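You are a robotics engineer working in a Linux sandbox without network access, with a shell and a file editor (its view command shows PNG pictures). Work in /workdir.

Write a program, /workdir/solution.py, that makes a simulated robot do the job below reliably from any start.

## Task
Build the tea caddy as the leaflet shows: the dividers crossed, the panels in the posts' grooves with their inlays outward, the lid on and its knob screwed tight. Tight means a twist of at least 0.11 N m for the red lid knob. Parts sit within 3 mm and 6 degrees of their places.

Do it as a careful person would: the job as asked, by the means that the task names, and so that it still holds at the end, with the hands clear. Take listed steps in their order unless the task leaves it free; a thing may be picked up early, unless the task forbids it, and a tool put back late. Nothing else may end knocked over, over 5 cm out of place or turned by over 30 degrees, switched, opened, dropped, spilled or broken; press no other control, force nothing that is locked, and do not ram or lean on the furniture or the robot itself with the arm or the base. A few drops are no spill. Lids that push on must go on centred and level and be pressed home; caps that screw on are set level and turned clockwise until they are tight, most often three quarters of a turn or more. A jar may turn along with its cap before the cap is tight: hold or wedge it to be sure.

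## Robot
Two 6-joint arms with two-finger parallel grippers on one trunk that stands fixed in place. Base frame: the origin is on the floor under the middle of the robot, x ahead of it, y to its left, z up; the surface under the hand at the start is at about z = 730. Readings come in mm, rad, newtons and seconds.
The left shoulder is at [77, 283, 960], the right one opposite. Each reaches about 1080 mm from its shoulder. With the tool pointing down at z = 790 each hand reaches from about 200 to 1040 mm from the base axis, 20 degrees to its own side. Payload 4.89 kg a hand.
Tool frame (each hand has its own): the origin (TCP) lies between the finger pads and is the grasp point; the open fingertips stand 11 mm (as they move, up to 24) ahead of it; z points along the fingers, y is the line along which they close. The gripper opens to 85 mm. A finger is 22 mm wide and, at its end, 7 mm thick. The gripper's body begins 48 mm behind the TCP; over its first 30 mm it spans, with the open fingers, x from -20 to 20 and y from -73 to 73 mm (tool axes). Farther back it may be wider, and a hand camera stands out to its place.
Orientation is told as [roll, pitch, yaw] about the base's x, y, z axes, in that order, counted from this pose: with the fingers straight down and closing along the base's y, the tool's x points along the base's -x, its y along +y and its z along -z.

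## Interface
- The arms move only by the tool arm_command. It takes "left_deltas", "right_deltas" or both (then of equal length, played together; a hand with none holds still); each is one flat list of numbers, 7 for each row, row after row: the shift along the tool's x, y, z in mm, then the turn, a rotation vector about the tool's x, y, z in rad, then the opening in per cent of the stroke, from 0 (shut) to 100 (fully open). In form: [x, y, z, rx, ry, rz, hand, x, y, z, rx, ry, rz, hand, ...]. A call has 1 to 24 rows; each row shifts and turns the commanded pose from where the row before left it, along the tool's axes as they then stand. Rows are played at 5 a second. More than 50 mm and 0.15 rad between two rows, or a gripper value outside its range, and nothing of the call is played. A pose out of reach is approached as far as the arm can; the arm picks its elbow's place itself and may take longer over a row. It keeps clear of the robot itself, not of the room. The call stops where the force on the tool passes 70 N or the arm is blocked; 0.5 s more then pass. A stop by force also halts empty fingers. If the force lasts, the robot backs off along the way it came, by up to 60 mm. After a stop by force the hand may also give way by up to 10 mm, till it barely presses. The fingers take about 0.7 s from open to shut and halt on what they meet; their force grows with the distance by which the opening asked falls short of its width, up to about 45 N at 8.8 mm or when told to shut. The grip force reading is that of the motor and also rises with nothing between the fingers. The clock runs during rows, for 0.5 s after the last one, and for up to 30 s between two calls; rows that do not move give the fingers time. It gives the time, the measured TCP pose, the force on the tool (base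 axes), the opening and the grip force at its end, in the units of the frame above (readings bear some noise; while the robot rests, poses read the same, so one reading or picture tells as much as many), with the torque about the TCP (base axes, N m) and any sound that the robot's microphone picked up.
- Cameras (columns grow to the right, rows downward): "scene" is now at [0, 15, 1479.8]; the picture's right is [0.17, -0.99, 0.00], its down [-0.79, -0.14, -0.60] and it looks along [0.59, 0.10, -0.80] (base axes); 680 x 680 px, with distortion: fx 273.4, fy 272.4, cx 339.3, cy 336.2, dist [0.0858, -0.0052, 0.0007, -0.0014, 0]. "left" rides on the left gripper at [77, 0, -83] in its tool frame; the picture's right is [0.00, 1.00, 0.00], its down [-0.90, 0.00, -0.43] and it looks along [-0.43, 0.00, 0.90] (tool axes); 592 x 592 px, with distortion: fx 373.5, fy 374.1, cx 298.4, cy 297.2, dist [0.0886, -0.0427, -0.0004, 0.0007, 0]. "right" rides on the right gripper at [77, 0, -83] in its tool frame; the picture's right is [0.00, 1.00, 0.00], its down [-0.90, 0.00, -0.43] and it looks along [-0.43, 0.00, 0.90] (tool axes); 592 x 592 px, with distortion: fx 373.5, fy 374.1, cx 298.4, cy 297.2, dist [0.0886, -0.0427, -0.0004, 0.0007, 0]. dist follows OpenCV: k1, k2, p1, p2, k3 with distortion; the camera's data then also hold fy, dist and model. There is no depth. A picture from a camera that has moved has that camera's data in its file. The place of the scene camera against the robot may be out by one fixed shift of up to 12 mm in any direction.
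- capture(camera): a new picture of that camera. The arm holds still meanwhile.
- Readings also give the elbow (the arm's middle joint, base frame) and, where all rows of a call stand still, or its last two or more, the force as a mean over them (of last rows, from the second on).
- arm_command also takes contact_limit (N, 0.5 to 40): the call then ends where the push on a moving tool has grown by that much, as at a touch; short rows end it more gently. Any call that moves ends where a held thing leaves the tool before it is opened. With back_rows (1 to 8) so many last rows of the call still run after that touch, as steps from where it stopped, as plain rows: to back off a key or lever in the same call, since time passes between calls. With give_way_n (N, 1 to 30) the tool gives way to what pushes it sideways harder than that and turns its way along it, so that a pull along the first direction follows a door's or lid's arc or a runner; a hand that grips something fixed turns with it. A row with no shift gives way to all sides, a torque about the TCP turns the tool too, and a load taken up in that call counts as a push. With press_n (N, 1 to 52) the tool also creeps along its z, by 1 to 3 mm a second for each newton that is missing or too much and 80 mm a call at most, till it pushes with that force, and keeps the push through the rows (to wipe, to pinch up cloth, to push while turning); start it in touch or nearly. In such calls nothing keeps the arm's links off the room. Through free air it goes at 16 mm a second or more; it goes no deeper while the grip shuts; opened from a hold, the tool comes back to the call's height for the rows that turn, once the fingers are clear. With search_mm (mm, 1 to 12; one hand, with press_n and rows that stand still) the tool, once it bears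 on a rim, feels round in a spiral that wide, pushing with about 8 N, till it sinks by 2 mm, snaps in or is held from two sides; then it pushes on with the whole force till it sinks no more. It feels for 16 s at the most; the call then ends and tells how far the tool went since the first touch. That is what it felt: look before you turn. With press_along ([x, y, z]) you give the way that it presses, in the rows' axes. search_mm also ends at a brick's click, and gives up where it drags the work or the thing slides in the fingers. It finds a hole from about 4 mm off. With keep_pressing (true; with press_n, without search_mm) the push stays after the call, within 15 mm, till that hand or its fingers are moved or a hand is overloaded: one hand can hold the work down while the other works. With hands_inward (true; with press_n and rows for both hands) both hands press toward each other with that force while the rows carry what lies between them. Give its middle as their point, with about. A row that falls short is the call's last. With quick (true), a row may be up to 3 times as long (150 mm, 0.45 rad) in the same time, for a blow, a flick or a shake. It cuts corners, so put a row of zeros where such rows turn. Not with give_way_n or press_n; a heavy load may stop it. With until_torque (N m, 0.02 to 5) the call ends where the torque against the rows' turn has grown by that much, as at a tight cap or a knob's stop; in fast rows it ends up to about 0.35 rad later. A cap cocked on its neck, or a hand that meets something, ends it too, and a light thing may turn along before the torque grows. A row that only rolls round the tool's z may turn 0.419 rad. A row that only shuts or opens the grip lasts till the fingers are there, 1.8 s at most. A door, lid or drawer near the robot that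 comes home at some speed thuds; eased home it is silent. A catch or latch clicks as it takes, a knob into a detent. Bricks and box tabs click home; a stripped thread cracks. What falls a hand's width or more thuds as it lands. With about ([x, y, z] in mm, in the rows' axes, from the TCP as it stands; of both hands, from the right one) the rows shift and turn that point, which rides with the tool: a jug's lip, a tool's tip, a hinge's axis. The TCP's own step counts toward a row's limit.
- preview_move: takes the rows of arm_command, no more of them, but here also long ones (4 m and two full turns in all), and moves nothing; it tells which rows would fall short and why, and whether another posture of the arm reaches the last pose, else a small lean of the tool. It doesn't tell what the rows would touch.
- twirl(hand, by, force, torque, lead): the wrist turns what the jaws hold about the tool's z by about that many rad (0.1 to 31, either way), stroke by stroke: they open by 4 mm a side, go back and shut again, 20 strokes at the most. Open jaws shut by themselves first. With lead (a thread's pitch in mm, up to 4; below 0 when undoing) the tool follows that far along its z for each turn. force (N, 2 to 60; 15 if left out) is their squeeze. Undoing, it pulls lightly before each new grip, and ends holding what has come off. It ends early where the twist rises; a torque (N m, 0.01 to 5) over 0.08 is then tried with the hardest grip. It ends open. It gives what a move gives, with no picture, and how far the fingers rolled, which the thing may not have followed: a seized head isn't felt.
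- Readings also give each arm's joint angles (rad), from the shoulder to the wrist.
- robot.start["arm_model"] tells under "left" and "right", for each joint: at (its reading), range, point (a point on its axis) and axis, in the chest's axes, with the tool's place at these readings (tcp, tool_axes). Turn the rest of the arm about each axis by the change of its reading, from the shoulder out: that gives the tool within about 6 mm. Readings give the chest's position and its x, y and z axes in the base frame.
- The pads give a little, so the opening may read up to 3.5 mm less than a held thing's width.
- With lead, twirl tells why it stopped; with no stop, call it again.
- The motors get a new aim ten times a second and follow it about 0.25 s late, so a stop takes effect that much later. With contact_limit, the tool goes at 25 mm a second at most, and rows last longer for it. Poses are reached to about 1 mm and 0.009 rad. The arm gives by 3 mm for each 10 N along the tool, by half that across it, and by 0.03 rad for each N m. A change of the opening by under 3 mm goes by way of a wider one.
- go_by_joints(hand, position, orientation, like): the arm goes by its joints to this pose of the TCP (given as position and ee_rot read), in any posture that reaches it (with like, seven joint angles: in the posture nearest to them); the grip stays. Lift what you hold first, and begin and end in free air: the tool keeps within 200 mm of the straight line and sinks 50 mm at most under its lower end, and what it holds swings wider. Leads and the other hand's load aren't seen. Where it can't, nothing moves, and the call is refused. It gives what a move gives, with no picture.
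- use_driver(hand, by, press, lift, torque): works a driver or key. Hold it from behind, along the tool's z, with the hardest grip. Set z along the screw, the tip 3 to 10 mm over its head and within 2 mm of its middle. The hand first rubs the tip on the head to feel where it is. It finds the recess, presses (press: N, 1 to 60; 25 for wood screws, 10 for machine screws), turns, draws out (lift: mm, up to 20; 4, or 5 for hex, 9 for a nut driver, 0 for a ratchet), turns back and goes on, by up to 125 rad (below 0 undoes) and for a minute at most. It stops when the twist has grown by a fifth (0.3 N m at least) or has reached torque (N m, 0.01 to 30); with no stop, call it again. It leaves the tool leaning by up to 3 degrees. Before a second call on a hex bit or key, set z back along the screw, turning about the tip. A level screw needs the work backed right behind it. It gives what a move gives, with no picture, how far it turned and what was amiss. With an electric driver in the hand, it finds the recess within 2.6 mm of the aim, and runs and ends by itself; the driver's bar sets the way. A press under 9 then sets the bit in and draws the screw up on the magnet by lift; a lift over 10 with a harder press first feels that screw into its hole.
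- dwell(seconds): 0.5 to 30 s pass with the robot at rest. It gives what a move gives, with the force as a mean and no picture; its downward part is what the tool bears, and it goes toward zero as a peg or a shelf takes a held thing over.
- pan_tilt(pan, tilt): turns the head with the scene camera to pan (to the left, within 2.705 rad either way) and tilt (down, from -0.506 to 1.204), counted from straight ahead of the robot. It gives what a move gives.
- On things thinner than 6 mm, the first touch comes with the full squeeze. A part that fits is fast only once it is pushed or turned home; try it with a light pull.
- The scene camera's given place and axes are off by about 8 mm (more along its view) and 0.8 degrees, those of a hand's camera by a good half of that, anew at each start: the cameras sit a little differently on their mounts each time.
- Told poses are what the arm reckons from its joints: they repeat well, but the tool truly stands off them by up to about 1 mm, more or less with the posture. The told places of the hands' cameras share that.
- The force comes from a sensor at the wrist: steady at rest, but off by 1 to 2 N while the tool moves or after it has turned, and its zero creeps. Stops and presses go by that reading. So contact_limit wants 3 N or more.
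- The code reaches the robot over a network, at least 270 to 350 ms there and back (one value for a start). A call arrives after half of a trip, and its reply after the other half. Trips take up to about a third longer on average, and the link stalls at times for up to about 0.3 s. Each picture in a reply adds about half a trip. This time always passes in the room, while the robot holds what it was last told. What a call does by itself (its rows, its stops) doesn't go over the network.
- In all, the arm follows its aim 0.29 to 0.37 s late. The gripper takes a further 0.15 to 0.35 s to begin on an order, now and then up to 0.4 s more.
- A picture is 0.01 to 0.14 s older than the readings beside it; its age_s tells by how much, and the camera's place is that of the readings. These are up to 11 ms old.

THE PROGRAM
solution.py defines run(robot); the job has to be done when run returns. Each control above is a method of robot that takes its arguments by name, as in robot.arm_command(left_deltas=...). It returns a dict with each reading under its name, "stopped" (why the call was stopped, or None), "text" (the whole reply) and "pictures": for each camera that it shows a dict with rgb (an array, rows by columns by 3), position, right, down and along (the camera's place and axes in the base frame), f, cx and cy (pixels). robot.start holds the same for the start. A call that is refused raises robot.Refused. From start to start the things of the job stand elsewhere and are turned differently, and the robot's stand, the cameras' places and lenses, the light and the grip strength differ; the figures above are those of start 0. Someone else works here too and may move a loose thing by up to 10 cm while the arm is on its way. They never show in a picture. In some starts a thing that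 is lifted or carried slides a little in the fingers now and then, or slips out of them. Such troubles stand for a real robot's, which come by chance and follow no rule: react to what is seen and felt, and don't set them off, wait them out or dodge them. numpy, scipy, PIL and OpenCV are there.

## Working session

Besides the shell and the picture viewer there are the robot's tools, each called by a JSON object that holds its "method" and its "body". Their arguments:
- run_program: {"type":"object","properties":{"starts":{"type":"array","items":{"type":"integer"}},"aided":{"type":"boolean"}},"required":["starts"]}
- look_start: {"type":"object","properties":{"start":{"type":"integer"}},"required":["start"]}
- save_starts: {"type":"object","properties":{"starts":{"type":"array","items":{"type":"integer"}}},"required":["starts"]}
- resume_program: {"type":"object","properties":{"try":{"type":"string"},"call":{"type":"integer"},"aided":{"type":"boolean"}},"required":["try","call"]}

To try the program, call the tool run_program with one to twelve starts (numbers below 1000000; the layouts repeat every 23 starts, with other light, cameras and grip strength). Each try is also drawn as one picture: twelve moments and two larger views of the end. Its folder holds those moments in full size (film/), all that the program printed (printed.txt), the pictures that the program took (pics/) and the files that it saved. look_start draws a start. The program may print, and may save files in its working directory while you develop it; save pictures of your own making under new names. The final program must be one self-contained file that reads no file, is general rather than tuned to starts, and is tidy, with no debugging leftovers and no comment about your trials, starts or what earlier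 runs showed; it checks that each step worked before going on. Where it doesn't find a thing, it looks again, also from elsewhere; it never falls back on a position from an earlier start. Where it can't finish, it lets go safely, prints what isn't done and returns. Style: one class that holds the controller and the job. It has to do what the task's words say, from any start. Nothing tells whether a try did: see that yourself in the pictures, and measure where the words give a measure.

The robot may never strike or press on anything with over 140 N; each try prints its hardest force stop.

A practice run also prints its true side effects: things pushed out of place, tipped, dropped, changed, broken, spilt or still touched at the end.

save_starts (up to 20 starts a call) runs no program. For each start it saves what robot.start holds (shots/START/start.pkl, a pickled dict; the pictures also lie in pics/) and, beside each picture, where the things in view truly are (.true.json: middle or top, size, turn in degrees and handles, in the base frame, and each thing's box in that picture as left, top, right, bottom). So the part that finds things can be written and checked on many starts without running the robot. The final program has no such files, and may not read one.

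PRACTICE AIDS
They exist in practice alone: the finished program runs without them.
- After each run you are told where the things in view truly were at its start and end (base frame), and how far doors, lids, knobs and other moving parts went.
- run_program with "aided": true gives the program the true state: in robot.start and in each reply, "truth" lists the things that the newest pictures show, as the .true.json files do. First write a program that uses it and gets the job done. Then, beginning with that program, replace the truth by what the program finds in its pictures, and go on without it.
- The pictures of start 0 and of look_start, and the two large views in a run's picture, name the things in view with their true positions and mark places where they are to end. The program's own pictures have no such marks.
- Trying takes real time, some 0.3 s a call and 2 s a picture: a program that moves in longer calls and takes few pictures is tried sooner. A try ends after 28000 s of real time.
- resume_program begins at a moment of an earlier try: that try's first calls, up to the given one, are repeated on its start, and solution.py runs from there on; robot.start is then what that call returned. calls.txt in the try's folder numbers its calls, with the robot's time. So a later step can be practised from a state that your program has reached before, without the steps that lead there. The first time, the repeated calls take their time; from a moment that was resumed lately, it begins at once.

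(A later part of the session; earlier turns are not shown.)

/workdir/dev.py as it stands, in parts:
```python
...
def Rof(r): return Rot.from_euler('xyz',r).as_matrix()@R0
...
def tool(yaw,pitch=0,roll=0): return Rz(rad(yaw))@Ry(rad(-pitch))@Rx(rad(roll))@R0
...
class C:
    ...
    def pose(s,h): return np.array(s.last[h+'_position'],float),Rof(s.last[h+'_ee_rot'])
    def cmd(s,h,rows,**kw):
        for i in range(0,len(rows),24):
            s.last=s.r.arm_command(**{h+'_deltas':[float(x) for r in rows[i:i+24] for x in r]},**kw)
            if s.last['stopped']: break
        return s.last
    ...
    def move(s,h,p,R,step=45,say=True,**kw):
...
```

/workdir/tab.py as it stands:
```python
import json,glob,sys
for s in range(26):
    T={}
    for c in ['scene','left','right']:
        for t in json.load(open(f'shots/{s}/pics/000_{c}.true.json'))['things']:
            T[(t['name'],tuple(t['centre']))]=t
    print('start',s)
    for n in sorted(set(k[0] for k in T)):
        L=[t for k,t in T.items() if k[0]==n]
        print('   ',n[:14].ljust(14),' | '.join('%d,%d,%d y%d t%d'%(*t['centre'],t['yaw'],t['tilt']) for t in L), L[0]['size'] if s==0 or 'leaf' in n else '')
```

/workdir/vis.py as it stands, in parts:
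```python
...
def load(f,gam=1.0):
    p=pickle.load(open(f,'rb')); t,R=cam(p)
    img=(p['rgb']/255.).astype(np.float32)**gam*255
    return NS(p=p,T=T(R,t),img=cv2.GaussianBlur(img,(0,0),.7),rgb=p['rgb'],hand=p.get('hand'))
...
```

```bash
cd /workdir && ps aux --sort=-%cpu | head -8; nproc; python3 -c "
import pickle;s=pickle.load(open('shots/0/start.pkl','rb'));print(s.keys());print({k:v for k,v in s['pictures']['left'].items() if k!='rgb'});print(s['arm_model']['left'])"; python3 tab.py | grep -v -e board -e divider -e panel | head -130
```

```text
USER       PID %CPU %MEM    VSZ   RSS TTY      STAT START   TIME COMMAND
root         1  0.1  0.3  65144 12976 ?        S<Ll 20:05   0:21 /process_api --firecracker-init --addr 0.0.0.0:2024 --max-ws-buffer-size 32768 --block-local-connections --log-vsock-port 5002 --control-vsock-port 5001 --listen-vsock-port 2024 --tcp-readiness-only --auth-required
root      2136  0.1  0.0      0     0 ?        I    23:06   0:00 [kdamond.0]
root       781  0.0  0.0      0     0 ?        I    20:11   0:01 [kworker/0:0-virtio_vsock]
root      1774  0.0  0.0      0     0 ?        I    22:25   0:00 [kworker/1:0-cgroup_pidlist_destroy]
root        41  0.0  0.0      0     0 ?        S    20:05   0:00 [kcompactd0]
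root        15  0.0  0.0      0     0 ?        I    20:05   0:00 [rcu_preempt]
2
dict_keys(['stopped', 'text', 'time', 'left_position', 'left_ee_rot', 'left_force', 'left_wrist_torque', 'left_finger_gap', 'left_gripper_force', 'left_joint angles', 'left_elbow', 'right_position', 'right_ee_rot', 'right_force', 'right_wrist_torque', 'right_finger_gap', 'right_gripper_force', 'right_joint angles', 'right_elbow', 'chest position', 'chest axes', 'head pan, tilt', 'pictures', 'arm_model'])
{'position': array([ 583.4,  358.5, 1098.6]), 'right': array([-1.2e-03,  1.0e+00, -6.0e-04]), 'down': array([0.9027, 0.0013, 0.4302]), 'along': array([ 0.4302, -0.    , -0.9027]), 'f': 373.5, 'cx': 298.4, 'cy': 297.2, 'fy': 374.1, 'dist': array([ 0.0886, -0.0427, -0.0004,  0.0007,  0.    ]), 'model': 'radial', 'age_s': 0.039}
{'at': [-0.12305, 0.26826, 0.0, 1.59366, 1.86157, 1.5708, -0.12182], 'range': [[-2.96706, 2.96706], [-1.65806, 1.95477], [0.0, 0.0], [0.03491, 2.86234], [-1.15192, 4.76475], [-2.96706, 2.96706], [-3.05433, 3.05433]], 'point': [[60.0, 420.0, 0.0], [76.9, 283.0, 0.0], [76.9, 283.0, 0.0], [172.6, 426.9, 409.8], [545.3, 472.9, 297.3], [560.9, 346.9, 297.3], [660.1, 359.2, 197.3]], 'axis': [[0.0, 0.0, -1.0], [-0.1227, 0.9924, 0.0], [0.0, 0.0, 0.0], [-0.1227, 0.9924, 0.0], [0.1227, -0.9924, 0.0], [0.9924, 0.1227, -0.0003], [0.0003, 0.0, 1.0]], 'slides': [False, False, False, False, False, False, False], 'tcp': [660.1, 359.2, 55.2], 'tool_axes': [[-1.0, -0.0013, 0.0003], [-0.0013, 1.0, 0.0], [-0.0003, 0.0, -1.0]]}
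start 0
    caddy base     704,230,749 y-135 t0 [160.0, 160.0, 21.0]
    caddy parts bo 732,202,740 y-135 t0 [800.0, 300.0, 20.0]
    grooved corner 768,13,763 y128 t0 | 691,13,772 y13 t0 | 561,327,763 y95 t0 | 971,165,763 y-95 t0 [22.0, 22.0, 66.0]
    inlaid side pa 788,407,767 y-135 t0 | 837,358,767 y-135 t0 | 885,310,767 y-135 t0 | 933,262,767 y-135 t0 [109.0, 7.0, 56.0]
    red lid knob   553,299,745 y153 t174 [30.0, 30.0, 30.0]
    slotted divide 887,506,759 y-135 t0 | 936,457,759 y-135 t0 | 984,409,759 y-135 t180 | 1032,361,759 y-135 t180 [111.0, 5.0, 40.0]
    veneered caddy 539,78,756 y2 t0 [150.0, 150.0, 35.0]
start 1
    caddy base     739,194,749 y-135 t0 
    caddy leaflet  973,-123,863 y-124 t0 [420.0, 193.0, 265.0]
    grooved corner 628,-35,772 y-1 t0 | 719,356,763 y-164 t0 | 556,229,763 y-72 t0 | 713,-85,750 y-118 t90 
    inlaid side pa 824,371,767 y-135 t0 | 872,323,767 y-135 t0 | 920,275,767 y-135 t0 | 968,227,767 y-135 t0 
    red lid knob   408,-161,745 y99 t74 
    slotted divide 923,470,759 y-135 t0 | 971,422,759 y-135 t0 | 1019,374,759 y-135 t180 | 1067,326,759 y-135 t180 
    veneered caddy 532,80,756 y-141 t0 
start 2
    caddy base     739,194,749 y-135 t0 
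    caddy parts bo 767,166,740 y-135 t0 
    grooved corner 752,-146,741 y-11 t90 | 747,389,763 y173 t0 | 482,161,741 y34 t90 | 811,-64,763 y-152 t0 
    inlaid side pa 824,371,767 y-135 t0 | 872,323,767 y-135 t0 | 920,275,767 y-135 t0 | 968,227,767 y-135 t0 
    red lid knob   465,-81,754 y-62 t0 
    slotted divide 923,470,759 y-135 t0 | 971,422,759 y-135 t0 | 1019,374,759 y-135 t180 | 1067,326,759 y-135 t180 
    veneered caddy 651,23,756 y50 t0 
start 3
    caddy base     704,230,749 y-135 t0 
    caddy parts bo 732,202,740 y-135 t0 
    grooved corner 588,153,772 y-138 t0 | 661,385,763 y-76 t0 | 876,138,772 y-65 t0 | 993,235,763 y-13 t0 
    inlaid side pa 788,407,767 y-135 t0 | 837,359,767 y-135 t0 | 885,310,767 y-135 t0 | 933,262,767 y-135 t0 
    red lid knob   352,-110,745 y-44 t90 
    slotted divide 887,506,759 y-135 t0 | 936,457,759 y-135 t0 | 984,409,759 y-135 t180 | 1032,361,759 y-135 t180 
    veneered caddy 651,-2,756 y132 t0 
start 4
    caddy base     739,194,749 y-135 t0 
    caddy leaflet  964,-117,863 y-131 t0 [420.0, 193.0, 265.0]
    grooved corner 858,64,772 y-118 t0 | 632,304,763 y-64 t0 | 522,-58,772 y-74 t0 | 467,-25,772 y35 t0 
    inlaid side pa 824,371,767 y-135 t0 | 872,323,767 y-135 t0 | 920,275,767 y-135 t0 | 968,227,767 y-135 t0 
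    red lid knob   437,-106,745 y-164 t0 
    slotted divide 923,470,759 y-135 t0 | 971,422,759 y-135 t0 | 1019,374,759 y-135 t180 | 1067,326,759 y-135 t180 
    veneered caddy 694,-92,756 y48 t0 
start 5
    caddy base     739,194,749 y-135 t0 
    caddy leaflet  980,-125,863 y-139 t0 [420.0, 193.0, 265.0]
    grooved corner 631,255,763 y167 t0 | 567,156,772 y35 t0 | 576,244,763 y88 t0 | 490,64,772 y122 t0 
    inlaid side pa 824,371,767 y-135 t0 | 872,323,767 y-135 t0 | 920,275,767 y-135 t0 | 968,227,767 y-135 t0 
    red lid knob   474,9,754 y-88 t0 
    slotted divide 923,470,759 y-135 t0 | 971,422,759 y-135 t0 | 1019,374,759 y-135 t180 | 1067,326,759 y-135 t180 
    veneered caddy 619,-103,756 y9 t0 
start 6
    caddy base     704,230,749 y-135 t0 
    caddy parts bo 732,202,740 y-135 t0 
    grooved corner 823,387,772 y131 t0 | 564,173,772 y32 t0 | 867,65,763 y156 t0 | 790,162,772 y34 t0 
    inlaid side pa 788,407,767 y-135 t0 | 837,358,767 y-135 t0 | 885,310,767 y-135 t0 | 933,262,767 y-135 t0 
    red lid knob   424,-50,754 y140 t0 
    slotted divide 887,506,759 y-135 t0 | 936,457,759 y-135 t0 | 984,409,759 y-135 t180 | 1032,361,759 y-135 t180 
    veneered caddy 641,-2,756 y151 t0 
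start 7
    caddy base     710,-335,749 y-180 t0 
    caddy leaflet  662,-722,863 y180 t0 [420.0, 193.0, 265.0]
    grooved corner 930,-575,763 y127 t0 | 799,-207,763 y-49 t0 | 556,-462,772 y-84 t0 | 645,-202,763 y163 t0 
    inlaid side pa 895,-270,767 y-180 t0 | 895,-338,767 y-180 t0 | 895,-406,767 y-180 t0 | 895,-474,767 y-180 t0 
    red lid knob   435,-464,754 y-6 t0 
    slotted divide 1035,-270,759 y-180 t0 | 1035,-338,759 y-180 t0 | 1035,-406,759 y-180 t180 | 1035,-474,759 y-180 t180 
    veneered caddy 329,-302,756 y110 t0 
start 8
    caddy base     704,230,749 y-135 t0 
    caddy parts bo 732,202,740 y-135 t0 
    grooved corner 605,330,763 y172 t0 | 600,-48,772 y16 t0 | 690,90,750 y-20 t90 | 524,182,772 y102 t0 
    inlaid side pa 788,407,767 y-135 t0 | 837,358,767 y-135 t0 | 885,310,767 y-135 t0 | 933,262,767 y-135 t0 
    red lid knob   776,-21,745 y-34 t0 
    slotted divide 887,506,759 y-135 t0 | 936,457,759 y-135 t0 | 984,409,759 y-135 t180 | 1032,361,759 y-135 t180 
    veneered caddy 573,71,756 y-135 t0 
start 9
    caddy base     739,194,749 y-135 t0 
    caddy parts bo 767,166,740 y-135 t0 
    grooved corner 760,-78,763 y-18 t0 | 899,58,763 y-172 t0 | 713,363,763 y-29 t0 | 611,219,772 y136 t0 
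    inlaid side pa 824,371,767 y-135 t0 | 872,323,767 y-135 t0 | 920,275,767 y-135 t0 | 968,227,767 y-135 t0 
    red lid knob   480,-13,754 y-129 t0 
    slotted divide 923,470,759 y-135 t0 | 971,422,759 y-135 t0 | 1019,374,759 y-135 t180 | 1067,326,759 y-135 t180 
    veneered caddy 585,64,756 y-21 t0 
start 10
    caddy base     739,194,749 y-135 t0 
    caddy parts bo 767,166,740 y-135 t0 
    grooved corner 544,227,741 y-119 t90 | 786,-24,772 y-6 t0 | 867,273,772 y-132 t0 | 896,59,763 y-156 t0 
    inlaid side pa 824,371,767 y-135 t0 | 872,323,767 y-135 t0 | 920,275,767 y-135 t0 | 968,227,767 y-135 t0 
    red lid knob   494,-72,754 y-94 t0 
    slotted divide 923,470,759 y-135 t0 | 971,422,759 y-135 t0 | 1019,374,759 y-135 t180 | 1067,326,759 y-135 t180 
    veneered caddy 631,2,756 y59 t0 
start 11
    caddy base     710,-335,749 y-180 t0 
    caddy leaflet  603,-721,863 y-172 t0 [420.0, 193.0, 265.0]
    grooved corner 497,-493,772 y-11 t0 | 518,-390,772 y94 t0 | 571,-562,763 y-104 t0 | 856,-370,772 y-84 t0 
    inlaid side pa 895,-270,767 y-180 t0 | 895,-338,767 y-180 t0 | 895,-406,767 y-180 t0 | 895,-474,767 y-180 t0 
    red lid knob   459,-422,754 y81 t0 
    slotted divide 1035,-270,759 y-180 t0 | 1035,-338,759 y-180 t0 | 1035,-406,759 y-180 t180 | 1035,-474,759 y-180 t180 
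    veneered caddy 488,-266,756 y91 t0 
start 12
    caddy base     739,194,749 y-135 t0 
    caddy parts bo 767,166,740 y-135 t0 
    grooved corner 573,219,763 y40 t0 | 879,45,763 y-119 t0 | 707,372,763 y37 t0 | 578,154,772 y-25 t0 
    inlaid side pa 824,371,767 y-135 t0 | 872,323,767 y-135 t0 | 920,275,767 y-135 t0 | 968,227,767 y-135 t0 
    red lid knob   421,4,754 y-119 t0 
    slotted divide 923,470,759 y-135 t0 | 971,422,759 y-135 t0 | 1019,374,759 y-135 t180 | 1067,326,759 y-135 t180 
    veneered caddy 669,-58,756 y31 t0 
start 13
    caddy base     739,194,749 y-135 t0 
    caddy parts bo 767,166,740 y-135 t0 
    grooved corner 798,484,741 y-116 t90 | 575,203,763 y37 t0 | 927,48,741 y73 t90 | 847,-34,763 y-62 t0 
    inlaid side pa 824,371,767 y-135 t0 | 872,323,767 y-135 t0 | 920,275,767 y-135 t0 | 968,227,767 y-135 t0 
    red lid knob   555,36,754 y107 t0 
    slotted divide 923,470,759 y-135 t0 | 971,422,759 y-135 t0 | 1019,374,759 y-135 t180 | 1067,326,759 y-135 t180 
    veneered caddy 621,-66,756 y135 t0 
start 14
    caddy base     760,-335,749 y-180 t0 
    caddy leaflet  706,-715,863 y-175 t0 [420.0, 193.0, 265.0]
    grooved corner 837,-207,763 y-29 t0 | 614,-250,772 y-114 t0 | 636,-411,772 y-165 t0 | 462,-267,772 y-154 t0 
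    inlaid side pa 945,-270,767 y-180 t0 | 945,-338,767 y-180 t0 | 945,-406,767 y-180 t0 | 945,-474,767 y-180 t0 
    red lid knob   578,-199,745 y88 t0 
    slotted divide 1085,-270,759 y-180 t0 | 1085,-338,759 y-180 t0 | 1085,-406,759 y-180 t180 | 1085,-474,759 y-180 t180 
    veneered caddy 522,-474,756 y10 t0 
start 15
    caddy base     704,230,749 y-135 t0 
    caddy parts bo 732,202,740 y-135 t0 
    grooved corner 1026,217,763 y-6 t0 | 628,25,772 y-89 t0 | 539,113,772 y-105 t0 | 610,-40,772 y-138 t0 
    inlaid side pa 788,407,767 y-135 t0 | 837,358,767 y-135 t0 | 885,310,767 y-135 t0 | 933,262,767 y-135 t0 
    red lid knob   452,164,745 y-156 t0 
    slotted divide 887,506,759 y-135 t0 | 936,457,759 y-135 t0 | 984,409,759 y-135 t180 | 1032,361,759 y-135 t180 
    veneered caddy 451,-69,756 y-85 t0 
start 16
    caddy base     710,-285,749 y-180 t0 
```

```bash
cd /workdir && cat > t2.py <<'E'
import pickle,glob,numpy as np
from dev import *
P=[];E=[]
for f in sorted(glob.glob('runs/*/*.pkl')):
    p=pickle.load(open(f,'rb'))
    if not isinstance(p,dict) or 'read' not in p or p['hand']=='scene': continue
    r=p['read'];h=p['hand'];P.append(r[h+'_position']);E.append(r[h+'_ee_rot'])
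    from lib import cam
    t,Rc=cam(p); Rt=Rof(r[h+'_ee_rot'])
    print(f[5:].ljust(28),r[h+'_position'],np.round(np.degrees(r[h+'_ee_rot']),2),np.round(Rt.T@(t-r[h+'_position']),2))
P=np.array(P);E=np.degrees(E)
for q in [.5,.8,1,1.25,1.5,2]:
    print(q,np.round(np.abs(np.exp(2j*np.pi*P/q).mean(0)),2),np.round(np.angle(np.exp(2j*np.pi*P/q).mean(0))/2/np.pi,2))
E
python3 t2.py
```

```text
005_start1/cal0.pkl          [717.3, 173.8, 900.2] [-0.11  0.   44.92] [ 76.72  -0.63 -83.4 ]
005_start1/cal1.pkl          [761.5, 171.7, 900.6] [ 1.1000e-01 -1.1000e-01  1.3522e+02] [ 77.4    0.25 -83.35]
005_start1/cal2.pkl          [716.9, 215.8, 899.8] [  0.11  -0.11 -45.32] [ 76.34  -0.12 -83.55]
005_start1/cal3.pkl          [760.7, 215.9, 900.4] [   0.      0.   -134.76] [ 76.37   0.6  -83.5 ]
005_start1/cal4.pkl          [739.2, 177.2, 852.9] [  0.11  15.41 -89.9 ] [ 76.34   0.46 -83.51]
005_start1/cal5.pkl          [764.6, 193.6, 851.4] [ 0.4  20.4   0.11] [ 76.94  -0.53 -83.53]
005_start1/cal6.pkl          [768.7, 148.8, 860.8] [ 15.18 -14.09  89.78] [ 77.45  -0.2  -83.88]
005_start1/cal7.pkl          [671.9, 249.4, 964.5] [-14.67  -0.69   0.17] [ 76.37  -0.51 -83.82]
005_start1/hp0.pkl           [599.3, 19.8, 1066.4] [ -0.29 -49.39  90.13] [ 76.36   0.43 -83.38]
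005_start1/hp1.pkl           [600.4, -111.8, 1124.3] [ -0.52 -64.92  90.3 ] [ 75.73  -0.69 -83.47]
005_start1/hp2.pkl           [600.8, -112.0, 1124.3] [ -0.29 -64.92  90.3 ] [ 75.78   0.14 -83.34]
005_start1/hp3.pkl           [600.8, -112.0, 1124.3] [ -0.29 -64.92  90.3 ] [ 75.78   0.14 -83.34]
005_start1/hp4.pkl           [599.3, 48.0, 1048.4] [  0.4  -64.29  89.5 ] [ 76.05   0.23 -83.02]
005_start1/hp5.pkl           [599.3, 47.9, 1048.1] [  0.4 -64.4  89.5] [ 75.79   0.23 -83.44]
005_start1/hp6.pkl           [599.3, 47.9, 1048.1] [  0.4 -64.4  89.5] [ 75.79   0.23 -83.44]
005_start1/hp7.pkl           [599.3, 47.9, 1048.1] [  0.4 -64.4  89.5] [ 75.79   0.23 -83.44]
005_start1/knob0.pkl         [411.3, -160.0, 816.0] [0.11 0.11 8.59] [ 77.03   0.16 -84.45]
005_start1/knob1.pkl         [408.8, -162.9, 815.5] [ 0.   -4.7  99.29] [ 76.48   0.33 -84.45]
005_start1/knob2.pkl         [408.1, -160.0, 815.9] [  0.    -4.81 -81.02] [ 77.    -0.42 -84.26]
005_start1/lid0.pkl          [519.2, 68.3, 871.5] [ 0.29  0.17 38.73] [ 77.43   0.41 -84.27]
005_start1/lid1.pkl          [555.3, 52.0, 867.6] [ -0.23  -9.28 128.97] [ 7.593e+01 -1.000e-02 -8.405e+01]
005_start1/lid2.pkl          [548.1, 59.8, 849.5] [ -0.29  20.51 -50.99] [ 77.76  -0.14 -83.98]
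005_start1/lid_held.pkl      [532.4, 80.0, 899.9] [-0.17  0.06 38.9 ] [ 76.92   0.71 -84.53]
005_start1/lid_pre.pkl       [532.3, 80.1, 777.6] [-0.11 -0.29 38.9 ] [ 76.8    0.47 -84.49]
005_start1/lidside.pkl       [600.7, 101.8, 1093.0] [ -0.23 -64.23 -89.61] [ 76.14  -0.2  -82.73]
005_start1/lidunder.pkl      [600.6, 101.9, 1093.2] [ -0.29 -64.23 -89.38] [ 76.19   0.25 -82.59]
005_start1/lie0.pkl          [711.8, -84.3, 829.1] [ -0.4    0.17 -27.62] [ 76.83  -0.48 -84.77]
005_start1/lie1.pkl          [712.8, -85.6, 829.5] [-0.4  -0.29 61.71] [ 76.78   0.21 -84.59]
005_start1/lie2.pkl          [706.8, -97.3, 828.2] [  -0.29   10.49 -117.97] [ 77.02  -0.12 -84.29]
005_start1/lie3.pkl          [701.1, -78.6, 828.6] [1.1000e-01 1.0770e+01 1.5011e+02] [ 76.73  -0.2  -84.14]
005_start1/post0.pkl         [556.8, 228.3, 843.8] [  0.17  -0.23 -72.31] [ 76.2   -0.11 -83.51]
005_start1/post1.pkl         [557.7, 229.7, 845.1] [ 0.   -0.29 18.11] [ 76.74  -0.44 -83.48]
005_start1/post2.pkl         [555.2, 230.1, 844.9] [  0.11   0.   108.  ] [ 77.35  -0.35 -83.  ]
005_start1/post3.pkl         [554.1, 228.3, 844.9] [-3.4e-01 -1.1e-01 -1.5e+02] [ 76.77   0.85 -83.26]
005_start1/post4.pkl         [583.2, 237.5, 834.6] [-0.11 20.51 17.88] [ 76.51  -0.36 -83.48]
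005_start1/post_held.pkl     [556.2, 228.9, 899.9] [ 0.4   0.   17.99] [ 76.68  -0.49 -83.11]
005_start1/post_pre.pkl      [555.4, 228.8, 805.0] [-0.11  0.   17.99] [ 76.43  -0.47 -83.2 ]
006_start1/a0.pkl            [738.8, 195.0, 880.6] [ 0.11 -0.06 44.98] [ 76.99  -0.57 -82.98]
006_start1/a1.pkl            [738.7, 193.8, 879.5] [ 0.11 -0.06 44.98] [ 76.78  -0.64 -83.28]
006_start1/a2.pkl            [738.7, 193.8, 879.5] [ 0.11 -0.06 44.98] [ 76.78  -0.64 -83.28]
006_start1/a3.pkl            [738.7, 193.8, 879.5] [ 0.11 -0.06 44.98] [ 76.78  -0.64 -83.28]
006_start1/a4.pkl            [737.8, 193.0, 879.5] [ 0.11 -0.06 44.98] [ 77.2   -0.5  -83.18]
006_start1/a5.pkl            [738.8, 194.0, 879.6] [ 0.11 -0.06 44.98] [ 77.27  -0.57 -83.38]
006_start1/a6.pkl            [738.6, 193.8, 879.7] [ 0.11 -0.06 44.98] [ 77.06  -0.64 -83.28]
006_start1/b0.pkl            [738.9, 193.5, 859.8] [ 0.11 -0.06 44.98] [ 77.2   -0.5  -83.08]
006_start1/b1.pkl            [738.6, 193.4, 879.8] [ 0.11 -0.06 44.98] [ 77.2   -0.36 -83.18]
006_start1/b2.pkl            [738.7, 193.5, 860.0] [ 0.11 -0.06 44.98] [ 77.13  -0.43 -83.18]
006_start1/b3.pkl            [738.5, 193.6, 880.0] [ 0.11 -0.06 44.98] [ 77.13  -0.43 -83.08]
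008_start0/cal0.pkl          [682.0, 208.3, 899.7] [ 0.    0.17 45.09] [ 7.676e+01 -2.000e-02 -8.337e+01]
008_start0/cal1.pkl          [726.0, 209.1, 899.8] [-1.700e-01 -1.100e-01  1.351e+02] [ 77.26   0.67 -83.16]
008_start0/cal2.pkl          [682.1, 251.2, 899.4] [ -0.11  -0.11 -44.92] [ 76.56  -0.55 -83.15]
008_start0/cal3.pkl          [725.6, 251.7, 899.8] [-1.100e-01 -2.300e-01 -1.351e+02] [ 76.53  -0.09 -83.31]
008_start0/cal4.pkl          [730.5, 230.4, 851.9] [ 0.   20.05  0.11] [ 76.91  -0.11 -82.96]
008_start0/cal5.pkl          [733.9, 184.7, 860.0] [ 15.07 -14.61  89.73] [ 77.29  -0.18 -83.41]
008_start0/gripside.pkl      [600.3, -42.3, 1193.7] [ -0.4  -64.52  90.81] [ 75.63   0.25 -83.37]
008_start0/knob0.pkl         [545.2, 299.0, 842.2] [ 0.   -0.11 -0.17] [ 76.83  -0.63 -83.25]
008_start0/knob1.pkl         [553.3, 315.5, 841.4] [  0.17  -4.47 -89.9 ] [ 76.56  -0.3  -83.12]
008_start0/knob2.pkl         [567.2, 306.8, 841.5] [-6.0000e-02 -4.4700e+00 -1.5017e+02] [ 77.17   0.37 -83.27]
008_start0/lid0.pkl          [522.2, 78.4, 873.1] [-0.23  0.23  2.01] [ 76.7   -0.86 -83.29]
008_start0/lid1.pkl          [540.2, 31.3, 863.1] [ -0.29 -14.38  92.02] [ 76.85  -0.37 -83.4 ]
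008_start0/lid2.pkl          [540.5, 60.5, 853.3] [  0.11  15.41 -87.83] [ 7.665e+01 -8.000e-02 -8.333e+01]
008_start0/lid3.pkl          [532.5, 83.3, 826.1] [  0.11  -9.28 -44.98] [ 7.627e+01 -8.000e-02 -8.309e+01]
008_start0/lid_held.pkl      [539.0, 78.6, 899.8] [ 0.   -0.11  2.01] [ 76.7   -0.61 -83.15]
008_start0/lid_held2.pkl     [600.9, 99.5, 1080.9] [ 0.   -0.11  0.23] [ 76.54  -0.29 -83.35]
008_start0/lid_pre.pkl       [538.7, 78.2, 780.0] [ 0.   -0.11  2.01] [ 76.89  -0.4  -83.45]
008_start0/lidside.pkl       [599.3, -41.9, 1089.2] [  0.74 -64.4   89.5 ] [ 75.93   0.93 -83.26]
008_start0/lidunder.pkl      [599.0, -42.0, 1089.2] [  0.69 -64.63  89.5 ] [ 75.69   0.45 -83.53]
008_start0/lidunder2.pkl     [599.0, -42.0, 1089.2] [  0.69 -64.63  89.38] [ 75.78   0.24 -83.48]
008_start0/rack0.pkl         [797.4, 398.1, 885.6] [  0.   -14.44 -44.98] [ 76.15  -0.39 -83.11]
008_start0/rack1.pkl         [806.6, 388.3, 867.8] [ -0.17  -0.11 -44.92] [ 76.06  -0.43 -83.35]
008_start0/rack2.pkl         [878.8, 317.2, 891.5] [ -0.17  -4.7  134.99] [ 7.752e+01 -5.000e-02 -8.323e+01]
008_start0/rack3.pkl         [819.6, 345.2, 895.9] [-0.29  0.   45.09] [ 76.93  -0.72 -83.  ]
008_start0/rack4.pkl         [883.4, 510.5, 848.9] [  0.   -19.19 -45.21] [ 76.5   -0.64 -82.64]
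008_start0/rack5.pkl         [921.5, 452.0, 862.9] [ -0.17 -19.77 -29.56] [ 7.667e+01 -8.000e-02 -8.302e+01]
008_start0/rack6.pkl         [879.9, 429.2, 870.4] [ -0.17 -19.82  29.91] [ 76.84  -0.2  -83.4 ]
008_start0/rack7.pkl         [789.1, 144.1, 865.5] [  0.     0.   -44.98] [ 76.51  -0.11 -83.5 ]
008_start0/rack8.pkl         [790.0, 117.8, 865.2] [-0.11 -0.23 44.92] [ 7.724e+01 -6.000e-02 -8.321e+01]
008_start0/rack9.pkl         [610.1, 137.0, 1025.7] [-1.1000e-01  5.5000e+00 -1.3487e+02] [ 76.88   0.62 -83.52]
009_start4/d0_after.pkl      [725.8, 207.6, 871.0] [ 0.11  0.   45.21] [ 77.08  -0.26 -83.4 ]
009_start4/d0_held.pkl       [922.5, 469.9, 865.6] [ 0.29 -0.11 44.81] [ 77.26  -0.34 -83.36]
009_start4/d0_hover.pkl      [725.9, 207.4, 810.0] [-0.11 -0.17 45.21] [ 7.725e+01 -3.000e-02 -8.313e+01]
009_start4/d1_after.pkl      [738.5, 167.1, 872.1] [  0.11 -20.11  44.69] [ 77.01  -0.52 -83.36]
009_start4/d1_held.pkl       [956.4, 408.0, 865.8] [  0.23 -20.    44.98] [ 7.730e+01 -6.000e-02 -8.389e+01]
009_start4/d1_hover.pkl      [738.9, 166.9, 809.7] [  0.29 -19.94  44.52] [ 7.702e+01 -1.000e-02 -8.336e+01]
009_start4/d2_after.pkl      [692.9, 210.8, 892.2] [ -0.11 -24.98 -44.92] [ 76.77  -0.37 -83.2 ]
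009_start4/d2_held.pkl       [989.8, 344.9, 867.2] [  0.11 -24.87  45.09] [ 77.49  -0.3  -83.2 ]
009_start4/d2_hover.pkl      [696.3, 210.6, 846.2] [  0.   -24.87 -44.86] [ 76.44  -0.32 -83.26]
009_start4/d3_after.pkl      [723.9, 239.7, 915.3] [  0.   -25.1  -45.49] [ 76.79  -0.62 -83.11]
009_start4/d3_held.pkl       [1030.9, 297.7, 868.2] [ -0.52 -25.61  44.92] [ 77.    -0.55 -83.93]
009_start4/d3_hover.pkl      [723.1, 237.5, 846.7] [  0.   -24.81 -44.92] [ 76.78  -0.7  -83.31]
009_start4/end.pkl           [739.4, 195.1, 933.5] [-0.17  0.   19.82] [ 77.05  -0.22 -83.2 ]
009_start4/knob_held.pkl     [437.1, -106.2, 845.3] [0.   0.17 0.06] [ 77.25  -0.52 -82.97]
009_start4/knob_hover.pkl    [739.4, 194.3, 876.9] [0.   0.11 0.11] [ 77.17  -0.45 -83.65]
009_start4/lid_after.pkl     [739.6, 192.2, 920.1] [ 0.23 -0.4  49.22] [ 77.21   0.18 -83.24]
009_start4/lid_held.pkl      [693.9, -91.7, 858.5] [-0.11  0.06 47.9 ] [ 77.11  -0.09 -83.52]
009_start4/lid_hover.pkl     [739.6, 193.9, 854.2] [ 0.   -0.29 45.32] [ 7.730e+01 -6.000e-02 -8.339e+01]
009_start4/p0_after.pkl      [736.7, 280.0, 883.7] [  0.63  -0.23 -45.21] [ 76.67  -0.14 -83.01]
009_start4/p0_held.pkl       [631.1, 303.9, 878.7] [ 0.11  0.11 25.78] [ 77.18  -0.17 -83.05]
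009_start4/p0_hover.pkl      [739.1, 278.5, 826.8] [  0.    -0.17 -45.44] [ 76.89  -0.52 -83.33]
009_start4/p1_after.pkl      [653.8, 194.2, 884.4] [ 0.11 -0.23 44.63] [ 76.95  -0.12 -83.11]
009_start4/p1_held.pkl       [857.7, 63.8, 888.6] [  0.17  -0.29 -27.5 ] [ 76.99  -0.93 -83.29]
009_start4/p1_hover.pkl      [653.7, 193.2, 827.3] [ 0.    0.11 45.09] [ 77.45  -0.37 -83.15]
009_start4/p2_after.pkl      [739.7, 110.9, 883.9] [  0.    -0.29 134.99] [ 77.15   0.48 -83.49]
009_start4/p2_held.pkl       [521.5, -58.0, 888.3] [-0.29 -0.11 16.21] [ 77.18  -0.31 -82.75]
009_start4/p2_hover.pkl      [738.8, 109.8, 826.7] [ -0.29   0.   134.99] [ 77.22   0.42 -83.3 ]
009_start4/p3_after.pkl      [824.1, 194.0, 884.2] [ -0.17  -0.52 134.59] [ 77.19   0.46 -83.  ]
009_start4/p3_held.pkl       [466.7, -24.8, 888.5] [ 0.11 -0.52 35.24] [ 77.48  -0.16 -82.8 ]
009_start4/p3_hover.pkl      [823.2, 193.0, 827.4] [  0.    -0.4  134.59] [ 77.07   0.43 -83.14]
009_start4/w0_after.pkl      [697.1, 236.7, 888.3] [ 0.4   0.   45.09] [ 77.36  -0.14 -82.9 ]
009_start4/w0_held.pkl       [824.1, 370.9, 882.1] [ 0.    0.23 45.09] [ 77.41  -0.16 -82.99]
009_start4/w0_hover.pkl      [697.0, 237.0, 877.0] [ 0.52 -0.11 44.98] [ 77.12  -0.48 -83.46]
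009_start4/w1_after.pkl      [695.8, 154.3, 926.5] [  0.     0.   134.59] [ 77.01   0.51 -83.4 ]
009_start4/w1_held.pkl       [872.2, 323.2, 881.7] [ 0.17  0.4  44.98] [ 77.24  -0.2  -83.66]
009_start4/w1_hover.pkl      [696.5, 151.8, 877.2] [-1.7000e-01 -1.1000e-01  1.3528e+02] [ 76.91   0.4  -83.06]
009_start4/w2_after.pkl      [778.1, 238.7, 897.0] [  0.29 -10.89 -45.44] [ 76.37  -0.77 -83.23]
009_start4/w2_held.pkl       [919.9, 275.2, 882.6] [-0.17 -9.91 44.58] [ 77.04  -0.35 -83.3 ]
009_start4/w2_hover.pkl      [781.8, 236.5, 876.9] [  0.11  -9.97 -44.92] [ 76.55  -0.42 -83.21]
009_start4/w3_after.pkl      [780.9, 153.1, 933.5] [  -0.4   -12.49 -134.7 ] [ 7.588e+01  3.000e-02 -8.380e+01]
009_start4/w3_held.pkl       [967.6, 227.8, 881.6] [  0.11 -12.03  45.21] [ 77.1   -0.35 -83.3 ]
009_start4/w3_hover.pkl      [781.9, 151.8, 877.2] [   0.    -11.8  -134.82] [ 76.52   0.29 -83.21]
0.5 [0.11 0.07 0.05] [-0.49 -0.29  0.1 ]
0.8 [0.14 0.06 0.07] [0.24 0.09 0.2 ]
1 [0.09 0.21 0.  ] [-0.13 -0.05  0.38]
1.25 [0.04 0.06 0.14] [ 0.26  0.46 -0.35]
1.5 [0.09 0.19 0.05] [0.47 0.25 0.43]
2 [0.1  0.22 0.14] [ 0.48 -0.08 -0.14]
```

```bash
cd /workdir && cat > exp.py <<'E'
import time,os
def run(robot):
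    print('wall',time.time()%10000,os.getcwd(),os.path.exists('/workdir/dev.py'),os.getpid())
    c=C(robot); L='left'
    c.move(L,[700,250,950],tool(30,12))
    P,R=c.pose(L)
    def rep(tag):
        p,Q=c.pose(L); print(tag,p,c.last['left_ee_rot'],np.round(p-P,2),np.round(Rot.from_matrix(Q@R.T).as_rotvec()*1000,1))
    def do(d,a):
        c.cmd(L,[[*(R.T@d),*(R.T@a),100]])
    do([0,0,0],[0,0,0]);rep('zero')
    for k in range(16): do([.2,0,0],[0,0,0]);rep('x')
    for k in range(8): do([-.2,0,0],[0,0,0]);rep('-x')
    for k in range(12): do([0,.2,.1],[0,0,0]);rep('yz')
    for k in range(12): do([0,0,0],[0,0,.002]);rep('rz')
    for k in range(10): do([0,0,0],[.002,0,0]);rep('rx')
    print('wall',time.time()%10000,c.last['time'])
E
cat dev.py exp.py > solution.py
```

```text
(no output)
```

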